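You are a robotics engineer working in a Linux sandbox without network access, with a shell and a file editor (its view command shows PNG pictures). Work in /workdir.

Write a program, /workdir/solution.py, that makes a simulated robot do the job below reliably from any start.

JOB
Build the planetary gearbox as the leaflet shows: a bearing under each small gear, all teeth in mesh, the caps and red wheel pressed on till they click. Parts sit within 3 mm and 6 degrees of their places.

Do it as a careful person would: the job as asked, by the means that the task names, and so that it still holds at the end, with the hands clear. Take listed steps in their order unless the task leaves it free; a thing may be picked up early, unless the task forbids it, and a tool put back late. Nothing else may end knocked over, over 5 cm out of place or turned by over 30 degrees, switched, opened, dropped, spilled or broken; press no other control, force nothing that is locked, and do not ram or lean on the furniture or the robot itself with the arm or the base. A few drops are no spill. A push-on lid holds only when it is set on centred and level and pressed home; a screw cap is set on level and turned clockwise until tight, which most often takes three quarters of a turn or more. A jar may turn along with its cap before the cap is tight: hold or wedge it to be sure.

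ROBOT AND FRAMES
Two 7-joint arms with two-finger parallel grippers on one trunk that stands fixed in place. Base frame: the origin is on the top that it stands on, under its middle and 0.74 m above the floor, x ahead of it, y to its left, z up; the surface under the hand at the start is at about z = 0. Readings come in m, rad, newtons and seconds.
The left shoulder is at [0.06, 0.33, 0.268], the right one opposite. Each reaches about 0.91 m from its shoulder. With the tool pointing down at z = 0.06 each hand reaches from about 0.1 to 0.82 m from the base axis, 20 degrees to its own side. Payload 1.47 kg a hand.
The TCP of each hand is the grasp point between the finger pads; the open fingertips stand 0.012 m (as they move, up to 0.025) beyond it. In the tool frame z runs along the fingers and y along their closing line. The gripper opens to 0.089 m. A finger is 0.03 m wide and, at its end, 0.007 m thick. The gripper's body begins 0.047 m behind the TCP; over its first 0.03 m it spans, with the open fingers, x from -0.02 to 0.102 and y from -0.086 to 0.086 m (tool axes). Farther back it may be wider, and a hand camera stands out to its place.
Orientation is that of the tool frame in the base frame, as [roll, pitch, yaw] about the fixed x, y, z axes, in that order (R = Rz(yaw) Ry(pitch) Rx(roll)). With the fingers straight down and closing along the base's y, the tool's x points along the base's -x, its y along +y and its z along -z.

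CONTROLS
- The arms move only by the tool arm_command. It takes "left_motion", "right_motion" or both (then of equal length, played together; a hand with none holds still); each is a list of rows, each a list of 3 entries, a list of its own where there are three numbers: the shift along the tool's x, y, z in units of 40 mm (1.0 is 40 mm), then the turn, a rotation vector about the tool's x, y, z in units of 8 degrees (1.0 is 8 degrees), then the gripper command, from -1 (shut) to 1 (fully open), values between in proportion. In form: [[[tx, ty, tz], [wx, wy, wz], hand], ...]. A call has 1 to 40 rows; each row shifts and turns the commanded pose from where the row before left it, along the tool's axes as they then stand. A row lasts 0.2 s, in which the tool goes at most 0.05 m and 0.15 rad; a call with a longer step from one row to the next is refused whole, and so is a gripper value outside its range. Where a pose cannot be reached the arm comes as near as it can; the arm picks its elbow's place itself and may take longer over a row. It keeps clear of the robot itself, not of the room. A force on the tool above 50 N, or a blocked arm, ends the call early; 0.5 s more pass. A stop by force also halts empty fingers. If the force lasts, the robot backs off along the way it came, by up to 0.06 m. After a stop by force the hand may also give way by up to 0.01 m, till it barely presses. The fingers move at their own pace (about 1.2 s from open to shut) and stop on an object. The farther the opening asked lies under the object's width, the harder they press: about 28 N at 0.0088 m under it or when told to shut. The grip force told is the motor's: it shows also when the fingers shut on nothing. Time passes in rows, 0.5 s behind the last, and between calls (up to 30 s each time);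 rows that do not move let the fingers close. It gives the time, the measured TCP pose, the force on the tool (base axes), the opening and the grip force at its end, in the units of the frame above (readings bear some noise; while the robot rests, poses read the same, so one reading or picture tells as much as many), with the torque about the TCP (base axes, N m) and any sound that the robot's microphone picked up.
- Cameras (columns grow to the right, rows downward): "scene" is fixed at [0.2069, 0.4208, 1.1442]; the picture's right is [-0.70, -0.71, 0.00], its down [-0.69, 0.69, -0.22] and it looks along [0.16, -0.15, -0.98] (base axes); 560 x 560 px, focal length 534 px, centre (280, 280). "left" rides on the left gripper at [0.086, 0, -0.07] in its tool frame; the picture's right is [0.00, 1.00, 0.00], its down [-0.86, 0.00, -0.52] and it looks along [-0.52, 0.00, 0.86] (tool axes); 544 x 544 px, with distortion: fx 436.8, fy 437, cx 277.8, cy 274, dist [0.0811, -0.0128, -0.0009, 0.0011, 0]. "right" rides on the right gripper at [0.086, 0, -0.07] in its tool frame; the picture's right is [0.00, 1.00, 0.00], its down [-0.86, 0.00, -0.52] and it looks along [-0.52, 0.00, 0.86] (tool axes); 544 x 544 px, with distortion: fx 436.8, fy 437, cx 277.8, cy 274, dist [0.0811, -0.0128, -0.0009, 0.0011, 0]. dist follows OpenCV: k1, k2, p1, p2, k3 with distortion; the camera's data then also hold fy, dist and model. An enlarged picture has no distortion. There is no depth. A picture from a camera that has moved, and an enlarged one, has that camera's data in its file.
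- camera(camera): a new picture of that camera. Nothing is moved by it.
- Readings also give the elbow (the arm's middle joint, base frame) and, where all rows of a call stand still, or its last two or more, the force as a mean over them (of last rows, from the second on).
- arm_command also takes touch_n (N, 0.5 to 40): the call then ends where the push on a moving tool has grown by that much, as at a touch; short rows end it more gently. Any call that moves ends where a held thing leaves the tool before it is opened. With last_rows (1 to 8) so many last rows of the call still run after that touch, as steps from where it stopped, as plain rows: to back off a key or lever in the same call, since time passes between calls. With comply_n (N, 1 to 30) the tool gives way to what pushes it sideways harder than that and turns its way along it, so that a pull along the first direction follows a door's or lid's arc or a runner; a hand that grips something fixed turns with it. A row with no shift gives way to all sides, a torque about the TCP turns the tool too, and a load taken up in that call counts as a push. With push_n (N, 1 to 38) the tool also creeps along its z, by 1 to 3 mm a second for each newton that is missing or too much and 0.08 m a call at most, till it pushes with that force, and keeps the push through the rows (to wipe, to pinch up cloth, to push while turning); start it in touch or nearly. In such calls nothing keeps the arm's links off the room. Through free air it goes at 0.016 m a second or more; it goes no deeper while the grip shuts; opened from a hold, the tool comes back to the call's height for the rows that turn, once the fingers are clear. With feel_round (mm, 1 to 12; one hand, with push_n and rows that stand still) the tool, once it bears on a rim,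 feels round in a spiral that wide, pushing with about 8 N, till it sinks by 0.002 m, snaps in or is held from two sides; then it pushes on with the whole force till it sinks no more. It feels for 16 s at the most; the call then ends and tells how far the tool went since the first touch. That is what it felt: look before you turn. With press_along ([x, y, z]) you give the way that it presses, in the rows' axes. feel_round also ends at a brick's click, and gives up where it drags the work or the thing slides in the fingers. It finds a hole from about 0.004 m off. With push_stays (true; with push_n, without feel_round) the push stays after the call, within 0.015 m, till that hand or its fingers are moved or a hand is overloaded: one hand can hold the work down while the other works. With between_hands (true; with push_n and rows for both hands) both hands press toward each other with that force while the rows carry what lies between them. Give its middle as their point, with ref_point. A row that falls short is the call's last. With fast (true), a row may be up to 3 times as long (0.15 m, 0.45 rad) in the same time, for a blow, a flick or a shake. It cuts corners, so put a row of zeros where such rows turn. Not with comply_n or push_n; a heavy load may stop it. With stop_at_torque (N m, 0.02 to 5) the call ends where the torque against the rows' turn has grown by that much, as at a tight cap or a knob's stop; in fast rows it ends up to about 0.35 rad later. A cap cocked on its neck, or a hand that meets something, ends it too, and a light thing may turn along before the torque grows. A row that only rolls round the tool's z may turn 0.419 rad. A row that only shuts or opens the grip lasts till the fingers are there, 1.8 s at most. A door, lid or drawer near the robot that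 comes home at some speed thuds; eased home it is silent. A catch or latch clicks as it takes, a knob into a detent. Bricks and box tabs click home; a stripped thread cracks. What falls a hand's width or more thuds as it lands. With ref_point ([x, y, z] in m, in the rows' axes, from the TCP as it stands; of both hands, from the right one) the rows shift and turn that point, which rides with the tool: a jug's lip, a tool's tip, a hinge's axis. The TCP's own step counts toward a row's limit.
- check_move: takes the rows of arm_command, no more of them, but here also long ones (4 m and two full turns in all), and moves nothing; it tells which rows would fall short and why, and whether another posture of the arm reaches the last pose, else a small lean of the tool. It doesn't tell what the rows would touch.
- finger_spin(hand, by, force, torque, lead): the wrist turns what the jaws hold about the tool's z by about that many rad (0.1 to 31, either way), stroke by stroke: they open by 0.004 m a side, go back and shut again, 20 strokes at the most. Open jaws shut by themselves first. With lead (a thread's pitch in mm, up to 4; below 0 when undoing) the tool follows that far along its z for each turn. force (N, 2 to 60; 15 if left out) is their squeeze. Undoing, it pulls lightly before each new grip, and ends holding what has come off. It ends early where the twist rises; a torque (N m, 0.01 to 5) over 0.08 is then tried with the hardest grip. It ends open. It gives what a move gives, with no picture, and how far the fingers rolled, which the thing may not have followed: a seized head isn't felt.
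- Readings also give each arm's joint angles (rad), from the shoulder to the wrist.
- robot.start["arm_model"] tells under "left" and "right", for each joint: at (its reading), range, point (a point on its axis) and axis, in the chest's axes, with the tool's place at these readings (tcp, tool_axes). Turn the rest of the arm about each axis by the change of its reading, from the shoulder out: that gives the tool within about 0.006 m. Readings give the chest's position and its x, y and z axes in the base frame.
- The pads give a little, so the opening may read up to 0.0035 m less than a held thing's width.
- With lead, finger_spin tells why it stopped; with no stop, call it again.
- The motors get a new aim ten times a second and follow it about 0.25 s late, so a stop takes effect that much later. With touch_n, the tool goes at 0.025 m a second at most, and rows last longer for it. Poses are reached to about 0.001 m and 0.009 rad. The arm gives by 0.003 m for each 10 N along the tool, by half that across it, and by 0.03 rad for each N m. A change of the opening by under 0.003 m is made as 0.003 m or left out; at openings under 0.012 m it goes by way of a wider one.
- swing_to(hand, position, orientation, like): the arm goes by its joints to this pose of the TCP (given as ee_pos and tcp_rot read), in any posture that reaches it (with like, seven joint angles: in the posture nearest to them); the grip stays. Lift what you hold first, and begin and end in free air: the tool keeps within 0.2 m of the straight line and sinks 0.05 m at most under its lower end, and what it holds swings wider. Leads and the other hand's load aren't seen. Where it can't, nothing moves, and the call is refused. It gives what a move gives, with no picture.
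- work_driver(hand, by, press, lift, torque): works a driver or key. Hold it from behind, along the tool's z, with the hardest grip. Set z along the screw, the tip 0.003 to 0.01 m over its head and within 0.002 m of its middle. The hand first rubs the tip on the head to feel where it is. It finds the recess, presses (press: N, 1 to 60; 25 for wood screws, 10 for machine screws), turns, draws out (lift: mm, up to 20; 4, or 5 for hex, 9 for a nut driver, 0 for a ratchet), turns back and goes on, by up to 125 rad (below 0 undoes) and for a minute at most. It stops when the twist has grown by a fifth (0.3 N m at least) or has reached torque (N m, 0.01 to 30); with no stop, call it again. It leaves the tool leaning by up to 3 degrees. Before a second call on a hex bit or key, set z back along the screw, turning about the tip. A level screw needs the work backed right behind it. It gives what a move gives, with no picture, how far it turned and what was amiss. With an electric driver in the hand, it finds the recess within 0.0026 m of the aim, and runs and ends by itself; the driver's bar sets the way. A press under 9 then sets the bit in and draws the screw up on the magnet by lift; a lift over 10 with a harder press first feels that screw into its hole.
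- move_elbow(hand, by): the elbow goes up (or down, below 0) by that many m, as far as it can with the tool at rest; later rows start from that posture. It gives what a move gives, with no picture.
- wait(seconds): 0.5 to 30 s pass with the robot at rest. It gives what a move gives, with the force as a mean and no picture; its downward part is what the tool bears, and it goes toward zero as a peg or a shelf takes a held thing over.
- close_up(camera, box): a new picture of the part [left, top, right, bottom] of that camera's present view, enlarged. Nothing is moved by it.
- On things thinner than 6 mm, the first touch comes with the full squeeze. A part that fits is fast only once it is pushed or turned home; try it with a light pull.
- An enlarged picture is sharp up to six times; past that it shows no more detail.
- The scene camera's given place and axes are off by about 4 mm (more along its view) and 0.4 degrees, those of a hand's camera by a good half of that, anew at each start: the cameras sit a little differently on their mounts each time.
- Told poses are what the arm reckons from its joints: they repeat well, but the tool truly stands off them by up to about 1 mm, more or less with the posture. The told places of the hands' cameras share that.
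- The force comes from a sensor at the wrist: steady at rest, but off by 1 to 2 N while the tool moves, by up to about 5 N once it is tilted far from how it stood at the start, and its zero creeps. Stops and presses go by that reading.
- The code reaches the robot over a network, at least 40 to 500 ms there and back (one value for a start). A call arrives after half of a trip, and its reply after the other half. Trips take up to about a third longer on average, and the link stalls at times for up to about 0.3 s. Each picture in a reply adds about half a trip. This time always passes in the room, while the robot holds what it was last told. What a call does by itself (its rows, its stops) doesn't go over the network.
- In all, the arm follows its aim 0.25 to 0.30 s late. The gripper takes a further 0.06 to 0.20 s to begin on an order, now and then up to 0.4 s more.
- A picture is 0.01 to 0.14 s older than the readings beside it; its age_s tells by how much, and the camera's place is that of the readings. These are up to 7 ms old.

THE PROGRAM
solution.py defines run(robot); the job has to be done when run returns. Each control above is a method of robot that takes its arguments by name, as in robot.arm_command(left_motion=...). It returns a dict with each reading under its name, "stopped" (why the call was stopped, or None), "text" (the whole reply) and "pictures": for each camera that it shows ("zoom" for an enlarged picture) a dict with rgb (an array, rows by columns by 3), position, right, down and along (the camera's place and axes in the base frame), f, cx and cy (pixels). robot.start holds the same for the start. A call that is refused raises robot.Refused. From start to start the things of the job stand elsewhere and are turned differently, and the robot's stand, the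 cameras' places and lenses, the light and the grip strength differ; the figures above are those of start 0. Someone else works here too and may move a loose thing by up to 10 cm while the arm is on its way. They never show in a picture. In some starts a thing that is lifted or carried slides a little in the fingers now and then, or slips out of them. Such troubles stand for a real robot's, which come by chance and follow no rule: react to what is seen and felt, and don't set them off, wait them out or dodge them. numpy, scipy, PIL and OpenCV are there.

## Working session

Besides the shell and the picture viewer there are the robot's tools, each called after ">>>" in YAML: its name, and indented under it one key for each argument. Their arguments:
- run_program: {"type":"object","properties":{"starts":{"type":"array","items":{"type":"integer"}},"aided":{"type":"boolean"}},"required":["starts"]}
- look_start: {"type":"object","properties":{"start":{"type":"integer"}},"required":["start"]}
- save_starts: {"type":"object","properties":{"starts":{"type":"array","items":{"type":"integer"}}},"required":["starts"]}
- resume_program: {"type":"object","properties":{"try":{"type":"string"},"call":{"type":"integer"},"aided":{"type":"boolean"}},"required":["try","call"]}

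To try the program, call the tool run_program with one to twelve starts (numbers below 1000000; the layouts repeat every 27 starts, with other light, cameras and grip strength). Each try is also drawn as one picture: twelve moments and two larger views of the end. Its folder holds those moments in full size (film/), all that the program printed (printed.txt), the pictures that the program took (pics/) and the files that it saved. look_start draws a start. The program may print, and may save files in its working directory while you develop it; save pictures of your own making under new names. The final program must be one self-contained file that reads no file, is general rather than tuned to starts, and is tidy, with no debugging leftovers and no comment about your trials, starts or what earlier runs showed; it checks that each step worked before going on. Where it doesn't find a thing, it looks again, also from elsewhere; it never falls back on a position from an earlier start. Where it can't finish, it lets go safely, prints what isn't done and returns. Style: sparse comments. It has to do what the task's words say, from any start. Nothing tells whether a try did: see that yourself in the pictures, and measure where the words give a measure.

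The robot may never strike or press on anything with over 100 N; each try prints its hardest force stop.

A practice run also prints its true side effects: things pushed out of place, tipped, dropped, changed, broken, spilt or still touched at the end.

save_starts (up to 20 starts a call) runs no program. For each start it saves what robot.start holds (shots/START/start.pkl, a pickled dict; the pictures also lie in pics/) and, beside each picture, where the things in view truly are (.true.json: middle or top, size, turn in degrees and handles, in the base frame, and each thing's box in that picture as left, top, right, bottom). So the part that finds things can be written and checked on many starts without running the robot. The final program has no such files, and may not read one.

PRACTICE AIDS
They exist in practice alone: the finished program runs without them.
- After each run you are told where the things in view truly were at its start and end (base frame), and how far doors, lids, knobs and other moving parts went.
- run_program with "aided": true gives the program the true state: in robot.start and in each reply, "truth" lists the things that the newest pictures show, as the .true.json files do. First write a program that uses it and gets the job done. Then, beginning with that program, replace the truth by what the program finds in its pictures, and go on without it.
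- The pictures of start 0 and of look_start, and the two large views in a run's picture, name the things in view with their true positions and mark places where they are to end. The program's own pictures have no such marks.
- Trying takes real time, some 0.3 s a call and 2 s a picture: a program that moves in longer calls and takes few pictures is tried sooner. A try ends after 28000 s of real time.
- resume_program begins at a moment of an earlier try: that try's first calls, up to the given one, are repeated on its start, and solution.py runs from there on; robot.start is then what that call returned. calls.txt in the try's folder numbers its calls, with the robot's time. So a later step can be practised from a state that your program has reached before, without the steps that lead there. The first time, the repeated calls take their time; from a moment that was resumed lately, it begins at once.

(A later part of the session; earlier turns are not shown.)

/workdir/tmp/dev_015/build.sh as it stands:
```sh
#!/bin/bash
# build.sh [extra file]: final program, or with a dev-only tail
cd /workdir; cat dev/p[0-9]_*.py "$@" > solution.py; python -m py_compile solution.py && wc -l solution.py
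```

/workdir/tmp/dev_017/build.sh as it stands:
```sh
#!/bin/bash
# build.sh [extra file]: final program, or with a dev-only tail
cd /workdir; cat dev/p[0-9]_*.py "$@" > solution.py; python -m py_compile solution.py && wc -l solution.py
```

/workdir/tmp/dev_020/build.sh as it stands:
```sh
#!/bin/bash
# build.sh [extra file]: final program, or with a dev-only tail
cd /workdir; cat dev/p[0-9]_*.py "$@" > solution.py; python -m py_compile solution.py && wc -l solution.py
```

```bash
cd /workdir; head -280 dev/p8_skills.py
```

```text
# ---------------------------------------------------------------- measuring

FAIR_FIT, GOOD_FIT, SURE_FIT, PLAIN_FIT = .48, .6, .75, .87
FIXED = 1e-6


def screens_for(table, arm, view, thing):
    near = [t for t in table.things(thing) if apart(t.middle, thing.middle) < t.shape.radius + thing.shape.radius + .06]
    return arm.screens(view) + [(np.eye(4), table.room.drums)] + [(t.pose, t.shape.drums) for t in near]


def own_turns(kind, half=np.pi, step=.7 * MM):
    """Turns about a thing's axis that are worth trying."""
    return yaws(min(half, KINDS[kind].pitch / 2), step / SHAPES[kind].radius)


def fit_standing(view, thing, screens, reach=5 * MM):
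    spread = (reach, reach, .5 * MM, .004, .004, .3 if KINDS[thing.kind].pitch else FIXED)
    return Fit(view, thing.shape, thing.pose, spread, screens).solve((reach, reach, 0), own_turns(thing.kind))


def fit_askew(view, thing, screens, lean):
    """Fits a thing that may lean by so much more or less, and lie a little higher or lower."""
    spin, large = .3 if KINDS[thing.kind].pitch else FIXED, thing.kind in LARGE
    spins = own_turns(thing.kind, .1 if thing.kind == 'cover' else np.pi, 1.5 * MM)
    leans = lambda step: grid(span(lean, step), span(lean, step), [0])
    turns = spins if large else [turn + tilt for turn in spins for tilt in leans(max(.5 * lean, .12))]
    reach, axes = .012 if large else .003, thing.pose[:3, :3]
    fit = Fit(view, thing.shape, thing.pose, (.005, .005, .005, lean, lean, spin), screens, axes)
    rough, _ = fit.solve((reach, reach, .003), turns, 1.5 * MM)
    fit = Fit(view, thing.shape, rough, (.003, .003, .004, lean, lean, spin), screens, rough[:3, :3])
    return fit.solve((.002, .002, .003), leans(.05) if large else [(0, 0, 0)], MM)


def settle(view, thing):
    """Turns a reversible thing's better end up, and puts one that is nearly on the table onto it."""
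    if thing.kind in REVERSIBLE and thing.pose[2, 2] < 0:
        thing.pose = thing.upended
    if thing.bottom < .003 and thing.kind != 'cover':
        thing.pose = shifted(thing.pose, view.drop(view.project(thing.middle), thing.middle[2] - thing.bottom) - thing.middle)


def tell_ends(view, wheel, screens):
    """The wheel's pose the right way round; only the hole tells its foot from its top."""
    foot_seen, top_seen = sorted((wheel.pose, wheel.upended), key=lambda T: apply(inverse(T), view.eye)[2])
    quality, _ = Fit(view, WHEEL_HOLE, foot_seen, [.3 * MM] * 3 + [.003] * 3, screens).refine(np.zeros(6), .3 * MM)
    log('hole', quality)
    return foot_seen if quality > GOOD_FIT else top_seen


def fit_loose(view, thing, screens):
    """The best fit, starting from each of the poses that the thing may have."""
    fits = []
    for T in (thing.pose, *thing.others):
        guess = Thing(thing.kind, T)
        standing = lean_of(T) < DEG and thing.kind != 'cover'
        if standing:
            T, quality = fit_standing(view, guess, screens)
            fits.append((quality + .04, T))
        if not standing or fits[-1][0] < SURE_FIT:
            T, quality = fit_askew(view, guess, screens, .25 if thing.unsure else .1)
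            fits.append((quality + .1 * min(Thing(thing.kind, T).bottom / .003 + 1, 0), T))
        if fits[-1][0] > (PLAIN_FIT if thing.unsure else SURE_FIT) or not thing.unsure and len(fits) > 3:
            break
    quality, T = max(fits, key=lambda fit: fit[0])
    if thing.kind == 'wheel':
        T = tell_ends(view, Thing('wheel', T), screens)
    log('measured', thing.kind, Thing(thing.kind, T).middle / MM, 'axis', yaw_of(T[:, 2:]) / DEG, 'lean', lean_of(T) / DEG, 'n', len(fits), 'q', quality)
    return quality, T


def measure(table, arm, thing):
    """Finds a loose thing's pose in an enlarged picture; False if it is not there."""
    view = arm.zoom(thing.middle, thing.size + (.012 if thing.unsure or thing.kind in LARGE else .005))
    quality, T = fit_loose(view, thing, screens_for(table, arm, view, thing))
    if quality < (FAIR_FIT if thing.measured and norm((T - thing.pose)[:3, 3]) < .003 else GOOD_FIT):
        return False
    thing.pose, thing.others, thing.measured, thing.unsure = T, (), True, False
    if lean_of(T) > DEG:
        settle(view, thing)
    return True


def examine(table, thing):
    """Looks closely at a thing that may have fallen, from several sides if need be; forgets it if it is none."""
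    arms, looked = table.arms_for(thing), False
    for arm in (arms[0], arms[0], arms[1], arms[0], arms[1]):
        with contextlib.suppress(Trouble):
            table.travel(arm, table.random.permutation(lookouts(table, arm, thing, 2))[0])
            thing.doubt, thing.measured, looked = np.inf, False, True
            table.observe(arm)
            if thing not in table.loose or measure(table, arm, thing):
                return
    if looked:
        table.loose.remove(thing)


def measure_load(arm, view, reach):
    """Fits the held thing anew, as it may have slid or swivelled between the pads; gives how well, or 0."""
    tool, load = arm.tool_in(view), arm.load
    spin = .05 if KINDS[load.kind].pitch else FIXED
    held = Thing(load.kind, tool @ load.pose)
    axes = held.pose[:3, :3] @ flat(0, 0, 0, yaw_of(inverse(load.pose)))[:3, :3]
    axes = np.c_[np.cross(tool[:3, 1], axes[:, 2]), tool[:3, 1], axes[:, 2]]
    fit = Fit(view, held.shape, held.pose, (reach, .7 * MM, reach, .01, min(20 * reach, .2), spin), arm.screens(view)[:1],
              axes, apply(tool, arm.hold.at))
    step = max(.6 * MM, .1 * reach)
    turns = [turn + (0, swivel, 0) for turn in own_turns(load.kind, .6 * reach / min(load.shape.radius, .04), step)
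             for swivel in span(30 * reach, .1)]
    T, quality = fit.solve((reach, .6 * MM, reach), turns, step)
    if quality < (FAIR_FIT if norm((T - tool @ inverse(arm.hold.tool))[:3, 3]) < .002 else GOOD_FIT):
        log('in hand LOST', quality)
        return 0
    load.pose = inverse(tool) @ T
    # Distance is what a picture tells worst, so the height at which it was taken counts more, unless it has slid.
    slid = load.middle - Thing(load.kind, inverse(arm.hold.tool)).middle
    ray, up = unit(load.middle - apply(inverse(tool), view.eye)), load.pose[:3, 2]
    log('in hand', slid / MM, turn_of(load.pose @ arm.hold.tool) / DEG, 'ray', slid @ ray / MM, 'q', quality)
    if abs(slid @ up) < 1.1 * MM and load.kind not in LARGE:
        load.pose = shifted(load.pose, -.6 * (slid @ up) * (ray @ up) / max((ray @ up) ** 2, .5) * ray)
    return quality


def zoom_on_load(arm, margin):
    held = Thing(arm.load.kind, arm.aim @ arm.load.pose)
    return arm.zoom(held.middle, held.size + margin)


def find_load(arm, view, reach=.005):
    return measure_load(arm, view, reach) > GOOD_FIT + .1 or measure_load(arm, zoom_on_load(arm, .012), .012) > 0


def fit_base(table, arm, view, reach=.005, turn=.03, step=MM):
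    """The hubs of the gears on it count as part of the base, since a load may hide most of the rest."""
    base = table.base
    hubs = [SHAPES[t.kind].edges[len(gear_teeth())::3] + np.r_[apply(inverse(base.pose), t.pose[:3, 3]), 0, 0, 0]
            for t in table.built if t.kind in GEARS]
    form = replace(base.shape, edges=np.vstack([base.shape.edges, *hubs]))
    spread = (reach, reach, .3 * MM if arm.calibrated else .003, .001, .001, turn)
    fit = Fit(view, form, level(base.pose), spread, screens_for(table, arm, view, base))
    return fit.solve((reach, reach, 0), yaws(turn, 10 * step), step, 4)


def locate_base(table, arm):
    """Brings the base's pose up to date from where the hand is; gives the picture."""
    view, last = arm.look(), table.base.pose
    T, quality = fit_base(table, arm, view)
    log('base', (inverse(last) @ T)[:3, 3] / MM, turn_of(inverse(last) @ T) / MM, 'z', T[2, 3] / MM, 'q', quality)
    if quality < (FAIR_FIT if norm((T - last)[:3, 3]) < .003 else GOOD_FIT):
        arm.rise(.14)
        view = arm.look()
        T, quality = seek_base(table, arm, view)
        if quality < GOOD_FIT:
            raise Trouble('the base is not to be seen')
    table.move_base(T)
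    if norm((T - last)[:3, 3]) > .01:
        table.loose = [t for t in table.loose if not table.on_base(t.middle)]
        raise Trouble('the base has been moved')
    return view


def check_base(table):
    for arm in table.arms_for(table.base):
        with contextlib.suppress(Trouble):
            table.travel(arm, lookouts(table, arm, table.base, 1)[0])
            return locate_base(table, arm)


def seek_base(table, arm, view):
    """Fits the base all round where it stood."""
    last, fits = table.base.pose, []
    for place in grid(span(.1, .05), span(.1, .05), [0]):
        table.move_base(shifted(last, place))
        fits.append(fit_base(table, arm, view, .028, .6, 4 * MM))
    table.move_base(last)
    log('sought', max(fits, key=lambda fit: fit[1])[0][:3, 3] / MM, np.sort([f[1] for f in fits])[-8:])
    return max(fits, key=lambda fit: fit[1])


def read_gears(table, arm, view):
    """Brings the turns of the sun and the planets up to date, as far as their teeth show."""
    for gear in (t for t in table.built if t.kind in GEARS):
        screens = screens_for(table, arm, view, gear)
        teeth = Shape(gear_teeth(), gear.shape.drums, gear.shape.sides[:0])
        if len(visible_edges(view, teeth, gear.pose, screens)) > 40:
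            fit = Fit(view, teeth, gear.pose, (.5 * MM, .5 * MM, .4 * MM, .003, .003, .3), screens)
            T, quality = fit.solve(turns=own_turns(gear.kind))
            if quality > GOOD_FIT:
                gear.pose = gear.pose @ flat(0, 0, 0, yaw_of(inverse(gear.pose) @ T))


def orient_base(table, arm):
    """Finds the bare base's turn, of which only the pins tell the quarter."""
    base, spread = table.base, (.01, .01, .01, .01, .01, .1)
    table.travel(arm, table.random.permutation(lookouts(table, arm, base, 3))[0])
    view = table.observe(arm)
    rough, _ = Fit(view, base.shape, base.pose, spread, arm.screens(view)).solve((.014, .014, .01), yaws(.15, .025), 2 * MM, 6)
    pins = Shape(base.shape.edges[norm(base.shape.edges[:, :2]) < .05], base.shape.drums, base.shape.sides[:4])
    quarters = [rough @ flat(0, 0, 0, i * np.pi / 2) for i in range(4)]
    quality = [Fit(view, pins, T, [MM] * 3 + [.003] * 3, arm.screens(view)).refine(np.zeros(6), .3 * MM)[0] for T in quarters]
    log('orient', rough[:3, 3] / MM, np.array(quality))
    second, best = np.sort(quality)[-2:]
    if best > .5 and best > second + .1:
        base.pose, base.measured = level(quarters[np.argmax(quality)]), True


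def lookouts(table, arm, thing, least):
    """Poses over a thing with the camera on all the sides that the arm allows, at least so many."""
    inward = unit((arm.chain.shoulder - thing.middle) * (1, 1, 0))
    for offset in (0, .04, -.04, .08, -.08, .13, -.13):
        tips = thing.middle * (1, 1, 0) + offset * inward + (.13 + abs(offset)) * UP
        tools = np.array([tool_at(tips, yaw, gap=WIDE_OPEN) for yaw in np.arange(24) * 15 * DEG])
        q, fine = arm.chain.solve(tools)
        fine &= table.gaps(arm, q, arm.body(), [])[0] > .025
        fine &= [arm.lens.inside(arm.sight(tool).project(thing.middle), 90) for tool in tools]
        if fine.sum() >= least:
            return tools[fine][np.argsort(q[fine, 6] * -np.sign(arm.joints[6] + 1e-9))]
    raise Trouble(f'the {arm.hand} hand cannot look down on the {thing.kind}')


def calibrate(table, arm, thing):
    """Looks at one thing from several sides; what does not agree is the error of the camera's mount."""
    large, tools, seen = thing.kind in LARGE, lookouts(table, arm, thing, 10), []
    for i in np.linspace(0, len(tools) - 1, 5).astype(int):
        if len(seen) < 4 or len(tools) < 20:
            with contextlib.suppress(Trouble):
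                table.travel(arm, tools[i])
                view = arm.look() if large else arm.zoom(thing.middle, thing.size + .015)
                spread = (.01, .01, .01, .01, .01, .05 if KINDS[thing.kind].pitch else FIXED)
                fit = Fit(view, thing.shape, thing.pose, spread, screens_for(table, arm, view, thing))
                turns = own_turns(thing.kind, .03 if thing.measured else .1, 1.5 * MM)
                T, quality = fit.solve((.012, .012, .012), turns, 1.5 * MM, 6)
                log('  calib', T[:3, 3] / MM, quality)
                if quality > GOOD_FIT + .1:
                    seen.append((view.told, inverse(view.frame) @ T))
                    thing.pose, thing.measured = level(T, thing.pose[2, 3]), True

    def misfit(x):
        mount, true = pose(x[:3], x[3:6]), thing.pose @ pose(x[6:9], x[9:])
        errors = [inverse(true) @ told @ mount @ T for told, T in seen]
        return np.r_[np.ravel([(E[:3, 3] / (.2 * MM), turn_of(E) * large / .002) for E in errors]),
                     x[:3] / (.0025, .0025, .005), x[3:6] / .004,
                     (true[2, 3] - thing.pose[2, 3]) / (.3 * MM), x[9:] / (.004, .004, 1)]

    if len(seen) >= 3:
        x = least_squares(misfit, np.zeros(12), x_scale=MM).x
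        log('calibrated', arm.hand, thing.kind, len(seen), x / MM, 'rms', np.sqrt((misfit(x) ** 2).mean()))
        if (misfit(x) ** 2).mean() < 1.5:
            arm.mount, arm.calibrated = pose(x[:3], x[3:6]), True
            thing.pose = thing.pose @ flat(*x[6:8], 0, x[11])


# ---------------------------------------------------------------- ways to hold a thing

HOVER = .12
PICK_SLACK, PLACE_SLACK = .013, .005
SCORES = (1.25, .95, -1)
PITCHES = np.array([0, 15, -15, 30, -30, 38, -38, 45, -45, 55]) * DEG
# How the tool slants as it takes a fallen thing, and how far it can turn from there before it meets the table.
RIGHTINGS = np.array([(0, 58), (15, 70), (30, 86), (38, 94), (30, 66), (45, 79), (55, 89)]) * DEG


@dataclass
class Hold:
    """The tool in the thing's frame, the gripped point in the tool's, the width there, and the turn after which it repeats."""
    tool: np.ndarray
    at: np.ndarray
    width: float
    step: float
    aslant: bool = False

    def tools(self, T):
        axis = UP if self.aslant else T[:3, 2]
        return np.array([turned(T @ self.tool, a * axis, T[:3, 3]) for a in np.arange(0, 2 * np.pi - 1e-6, self.step)])


def pinch(at, yaw, pitch, width, step=15 * DEG):
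    """The fingertips come down to the point; leaning about its closing line, the tool grips with their low corner."""
```

```bash
cd /workdir; tail -n +281 dev/p8_skills.py
```

```text
    inset = min(1.6 * MM / max(abs(np.tan(pitch)), 1e-9), .015)
    tool = tool_at(at + inset * abs(np.sin(pitch)) * UP, yaw, pitch, width) @ pose((np.sign(pitch) * (.015 - inset), 0, 0))
    return Hold(tool, apply(inverse(tool), at + .004 * UP), width, step)


def holds(kind, pitch):
    spec = KINDS[kind]
    if kind == 'ring':
        wall = (.066 - spec.width / 2) * heading(5 * DEG) + spec.tips * UP
        return [pinch(wall, side * 90 * DEG + 5 * DEG, pitch, spec.width, spec.pitch) for side in (-1, 1)]
    if kind in GEARS:
        # On the flats of its hub a gear does not turn as the fingers shut.
        return [pinch(spec.tips * UP, turn * DEG, pitch, spec.width, spec.pitch) for turn in ((7.5, 22.5) if pitch else (7.5,))]
    return [pinch(spec.tips * UP, 0, pitch, spec.width, spec.pitch if kind == 'cover' else 15 * DEG)]


def hold_aslant(thing, T, camera_side, slant, turn):
    """Takes a fallen thing, which may as well be said to lie at T, with the tool slanting toward its top.

    Gives how sure the hold is, the hold, and the thing's attitude once its top is turned up by turn.
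    """
    top, gear, height = yaw_of(T[:, 2:]), thing.kind in GEARS, thing.shape.height
    width = .039 if gear else KINDS[thing.kind].width
    waist = apply(T, (.007 if gear else max(height / 2, height - .007)) * UP)
    after = Thing(thing.kind, turned(thing.pose, turn * heading(top - np.pi / 2)))
    tool = inverse(thing.pose) @ tool_at(waist, top + np.pi * (camera_side < 0), -camera_side * slant, width)
    offsets = grid(span(.012, .001), [0], np.arange(.002, .013, .001))
    corners = offsets[:, None] + [(x, 0, tip_reach(width)) for x in (-.016, .016)]
    taking, setting = (apply(t.pose @ tool, corners)[..., 2].min(1) - t.bottom for t in (thing, after))
    sure = np.minimum(offsets[:, 2], .015 - abs(offsets[:, 0])).clip(0, .007) + .3 * setting.clip(None, 0) - (taking < .002)
    offset = offsets[sure.argmax()]
    step = 30 * DEG if lean_of(T) > 170 * DEG else 2 * np.pi
    return sure.max(), Hold(tool @ pose(offset), tip_reach(width) * UP - offset, width, step, True), after.pose


def righting_holds(thing):
    """Holds that turn a fallen thing so far that it tips onto its foot; one that is upside down is brought to rest half way."""
    found, topples = [], np.arctan2(thing.shape.radius, thing.shape.height / 2)
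    ends = [thing.pose, thing.upended] if thing.kind in REVERSIBLE and lean_of(thing.pose) > 60 * DEG else [thing.pose]
    half_way = (max(lean for lean in FALLEN_LEANS[thing.kind] if lean < 180) + 4) * DEG
    for T, camera_side, (slant, most) in itertools.product(ends, (1, -1), RIGHTINGS):
        lean = lean_of(T)
        needed, spare = (lean - half_way, 10 * DEG) if lean > 150 * DEG else (lean, .8 * topples)
        left = max(needed - most, 0)
        if left < spare and slant < lean + 10 * DEG:
            sure, hold, after = hold_aslant(thing, T, camera_side, slant, needed - left)
            found.append((sure - .006 * (left / topples) ** 2, hold, after))
    return [(hold, after) for sure, hold, after in sorted(found, key=lambda f: -f[0]) if sure > -.1]


def shifting_holds(thing):
    """Holds that leave a fallen thing lying as it does; the shallow ones serve where it lies against another."""
    found = [hold_aslant(thing, thing.pose, side, slant, 0) for slant in PITCHES for side in (1, -1)]
    return [(replace(hold, tool=hold.tool @ pose(-back * UP), at=hold.at + back * UP), after)
            for back in (0, .004) for sure, hold, after in found if sure > back + MM]


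def hover_over(tool):
    """The tool raised till what it holds is clear of all that stands on the table; one that leans far also draws back."""
    back = -tool[:3, 2] * (1, 1, 0)
    return shifted(tool, max(HOVER - tool[2, 3], .06) * UP + .07 * back * (norm(back) > .4))


def way_up(tool):
    return [tool, raised(tool, .035), hover_over(tool)]


def best_tool(table, arm, hold, T, but, slack, near=None, least=-1):
    """The roomiest way for the arm to apply the hold to a thing at T: a score and the tool's pose, or None."""
    tools = hold.tools(T)
    if near is not None:
        tools = tools[norm(turn_of(tools @ inverse(near))) < np.clip(.6 * hold.step, .4, 1)]
    if not len(tools) or apart(T[:3, 3], arm.chain.shoulder) > 1:
        return None
    q, fine = arm.chain.solve([T for tool in tools for T in way_up(tool)])
    q = q.reshape(-1, 3, 7)
    fine = fine.reshape(-1, 3).all(1) & (np.ptp(q, axis=1).max(1) < 1)
    if not fine.any():
        return None
    q, tools, body = q[fine], tools[fine], gripper_balls(min(hold.width + slack, WIDE_OPEN))
    room, things, _ = (g.reshape(-1, 3).min(1) for g in table.gaps(arm, q.reshape(-1, 7), body, table.things(but)))
    floor = table.gaps(arm, q[:, 0], body[body[:, 2] < -.02], [])[2]
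    score = np.minimum(room / .035, 1) + np.minimum(things / .005, 1) - .03 * abs(q[:, 2, 6])
    score[table.cut_off(arm, q[:, 2])] *= .2
    if near is not None:
        score -= .3 * norm(turn_of(tools @ inverse(near)))
    # The balls are a little larger than the arm. What was planned gets some grace, so that a finer measurement does not upset it.
    grace = near is not None
    score[(room < -.005 - .003 * grace) | (things < .3 * MM - .5 * MM * grace) | (floor < .008 - .002 * grace)] = -1
    return (score.max(), tools[score.argmax()]) if score.max() > least else None


def free_spots(table, arm, thing, count=25):
    """Bare places in the arm's reach with room for the thing and the fingers, nearest the way to the base first."""
    need = thing.shape.radius + .035
    spots = table.cells[inner_cells(table.bare, need) & (apart(table.cells, arm.chain.shoulder) < .75)]
    for other in table.things(thing):
        spots = spots[apart(spots, other.middle) > need + other.shape.radius + (.03 if other is table.base else 0)]
    spots = spots[np.argsort(apart(spots, table.base.middle) + .5 * apart(spots, thing.middle))]
    chosen = []
    for spot in spots:
        if len(chosen) < count and all(apart(spot, other) > .045 for other in chosen):
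            chosen.append(spot)
    return chosen


def resting_places(table, arm, thing, hold, attitude, least=1.7):
    """Poses with that attitude, or one turned about the vertical, in which the arm can well set the thing down."""
    hold = replace(hold, step=2 * np.pi if hold.aslant else min(hold.step, 90 * DEG))
    for spot, turn in itertools.product(free_spots(table, arm, thing), np.arange(12 if hold.aslant else 1) * 150 * DEG):
        placed = Thing(thing.kind, turned(attitude, turn * UP))
        T = shifted(placed.pose, spot - np.r_[placed.middle[:2], placed.bottom])
        if best_tool(table, arm, hold, T, thing, PICK_SLACK, least=least):
            yield T


def plan(table, things, seat):
    """Which thing an arm takes and how; and where to set it down first, if no hold serves for both ends."""
    kind, standing = things[0].kind, [t for t in things if not t.tipped]
    for least, pitches in itertools.product(SCORES, (PITCHES[:1], PITCHES[:3], PITCHES)) if standing else ():
        finishers = [(arm, hold, found[0] - abs(pitch)) for pitch in pitches for arm in table.arms for hold in holds(kind, pitch)
                     if (found := best_tool(table, arm, hold, seat, things[0], PLACE_SLACK, least=least))]
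        direct = [(score + found[0], thing, arm, hold, found[1]) for thing in standing for arm, hold, score in finishers
                  if (found := best_tool(table, arm, hold, thing.pose, thing, PICK_SLACK, least=least))]
        if direct:
            return *max(direct, key=lambda d: d[0] - .2 * apart(d[2].aim[:3, 3], d[1].middle))[1:], None
        for thing, pitch, arm in itertools.product(standing if finishers else (), PITCHES, table.arms):
            for hold in holds(kind, pitch):
                hold.step = hold.step if kind in LARGE else 5 * DEG
                found = best_tool(table, arm, hold, thing.pose, thing, PICK_SLACK, least=least)
                for T in resting_places(table, arm, thing, hold, level(thing.pose)) if found else ():
                    if any(best_tool(table, a, h, T, thing, PICK_SLACK, least=1.7) for a, h, _ in finishers):
                        return thing, arm, hold, found[1], T
    fallen = [t for t in things if t.tipped and kind not in LARGE]
    for least, holds_for, thing in itertools.product(SCORES, (righting_holds, shifting_holds), fallen):
        for (hold, after), arm in itertools.product(holds_for(thing), table.arms):
            ends_upright = holds_for is righting_holds and lean_of(thing.pose) < 150 * DEG
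            found = best_tool(table, arm, hold, thing.pose, thing, PICK_SLACK, least=least)
            for T in itertools.islice(resting_places(table, arm, thing, hold, after), 30) if found else ():
                if ends_upright or any(best_tool(table, a, h, T, thing, PICK_SLACK, least=1.7)
                                       for h, _ in righting_holds(Thing(kind, T)) for a in table.arms):
                    return thing, arm, hold, found[1], T
    raise Trouble(f'there is no way to bring the {kind} to its place')


# ---------------------------------------------------------------- taking and setting

def pick(table, arm, thing, hold, tool):
    arm.open(hold.width + PICK_SLACK)
    table.travel(arm, hover_over(tool))
    expected = replace(thing)
    table.observe(arm)
    if thing not in table.loose or apart(thing.middle, expected.middle) > .025:
        table.lost_at = expected.middle
        raise Trouble(f'the {thing.kind} is no longer there')
    if not measure(table, arm, thing):
        table.loose.remove(thing)
        table.dropped, table.lost_at = thing.kind, thing.middle
        raise Trouble(f'what looked like a {thing.kind} is none')
    change = inverse(expected.pose) @ thing.pose
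    if thing.kind in REVERSIBLE and change[2, 2] < 0:
        thing.pose = thing.upended
    if hold.aslant:
        thing.pose = thing.pose @ flat(0, 0, 0, -yaw_of(inverse(expected.pose) @ thing.pose))
    if norm((thing.pose - expected.pose)[:3, 2]) > 10 * DEG and (hold.aslant or thing.tipped):
        raise Trouble(f'the {thing.kind} lies otherwise than it seemed')
    if not arm.calibrated and lean_of(thing.pose) < DEG:
        here = arm.aim
        with contextlib.suppress(Trouble):
            calibrate(table, arm, thing)
        table.travel(arm, here)
    found = best_tool(table, arm, hold, thing.pose, thing, PICK_SLACK, arm.aim)
    if not found:
        raise Trouble(f'there is no room to take the {thing.kind}')
    tool = found[1]
    above = raised(tool, 2 * (thing.middle[2] - thing.bottom) + .006)
    arm.follow(line(arm.aim, above, .01)[:-1])
    arm.follow(line(arm.aim, above, .004) + line(above, tool, .003), touch_n=6)
    if (arm.tool - tool)[2, 3] > .003:
        thing.measured = False
        table.barred.append((arm.hand, arm.joints))
        raise Trouble(f'the fingers met something above the {thing.kind}')
    arm.open(0)
    log('closed', arm.gap / MM, (arm.tool - tool)[:3, 3] / MM, arm.read('wrist_force'))
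    if not -.005 < arm.gap - hold.width < .003:
        arm.open(hold.width + PICK_SLACK)
        raise Trouble(f'the {thing.kind} is not between the fingers')
    table.loose.remove(thing)
    tool = shifted(tool, (arm.tool - tool)[:3, 3])
    arm.hold = replace(hold, tool=inverse(thing.pose) @ tool, step=2 * np.pi if hold.aslant else min(hold.step, 90 * DEG))
    arm.load = Thing(thing.kind, inverse(arm.hold.tool))
    lift(arm)
    arm.check_load()


def lift(arm):
    low, clear, high = way_up(arm.aim)
    free = raised(low, .014)
    arm.follow(line(low, free, .004) + line(free, clear, .012) + line(clear, high, .015))


def let_go(arm, slack):
    arm.open(arm.hold.width + slack)
    arm.load = None
    lift(arm)


def carry(table, arm, T, slack):
    found = best_tool(table, arm, arm.hold, T, None, slack)
    if not found:
        raise Trouble(f'there is no room for the {arm.load.kind}')
    table.travel(arm, hover_over(found[1]))
    arm.check_load()


def tool_for(arm, T):
    """The tool's pose that brings the load to T, or to the nearest pose that is as good."""
    off = yaw_of(inverse(T) @ arm.aim @ arm.load.pose)
    pitch = KINDS[arm.load.kind].pitch if arm.load.kind != 'wheel' else 0
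    return T @ flat(0, 0, 0, off - wrap(off, pitch) if pitch else off) @ inverse(arm.load.pose)


def lower(arm, tool, start, force):
    """Goes down till the load touches, slowly from the start height on; gives the height that is left."""
    slow = raised(tool, min(start, (arm.aim - tool)[2, 3]))
    arm.follow(line(arm.aim, slow, .003) + line(slow, raised(tool, -.004), .0012), touch_n=force)
    return (arm.tool - tool)[2, 3]


def set_down(table, arm, T):
    """Sets the load on a bare place: upright, or if it is held aslant, as it is, to tip from there."""
    carry(table, arm, T, PICK_SLACK)
    seen = find_load(arm, table.observe(arm))
    thing = Thing(arm.load.kind, arm.aim @ arm.load.pose, .001, measured=True)
    if not arm.hold.aslant and not thing.tipped:
        thing.pose = turned(thing.pose, np.cross(thing.pose[:3, 2], UP))
    thing.pose = shifted(thing.pose, np.r_[(Thing(thing.kind, T).middle - thing.middle)[:2], -thing.bottom])
    if any(apart(t.middle, thing.middle) < t.shape.radius + thing.shape.radius + .015 for t in table.things()):
        raise Trouble('something lies on the bare place')
    tool = thing.pose @ inverse(arm.load.pose)
    fingers = carried(tool, gripper_balls(arm.gap))
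    tool = raised(tool, max(.001 - (fingers[:, 2] - fingers[:, 3]).min(), 0) * (arm.hold.aslant or thing.tipped))
    arm.slide(raised(tool, .03), .012)
    height = lower(arm, tool, .005 if seen else .03, 5)
    log('set down', height / MM, 'drop', (tool @ arm.load.pose - thing.pose)[2, 3] / MM, 'lean', lean_of(thing.pose) / DEG)
    arm.check_load()
    if seen and not -.003 < height < .006:
        table.bare[apart(table.cells, thing.middle) < .03] = False
        raise Trouble(f'the {thing.kind} does not come to rest on the table')
    arm.rise(MM)
    if arm.hold.aslant or thing.tipped or not seen:
        table.dropped, thing.unsure, thing.measured = thing.kind, True, False
    let_go(arm, PICK_SLACK)
    table.loose.append(thing)


def put_aside(table, arm):
    held = Thing(arm.load.kind, arm.aim @ arm.load.pose)
    for least in (1.7, *SCORES):
        for T in resting_places(table, arm, held, arm.hold, held.pose if arm.hold.aslant else level(held.pose), least):
            return set_down(table, arm, T)
    raise Trouble(f'there is no place to set the {held.kind} down')
```

```bash
cd /workdir; cp -r dev tmp/dev_023; dev/build.sh dev/e_log.py; df -h . | tail -1; du -sh runs
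```

```text
2220 solution.py
/dev/vda        252G   19G   63G  23% /
17G	runs
```

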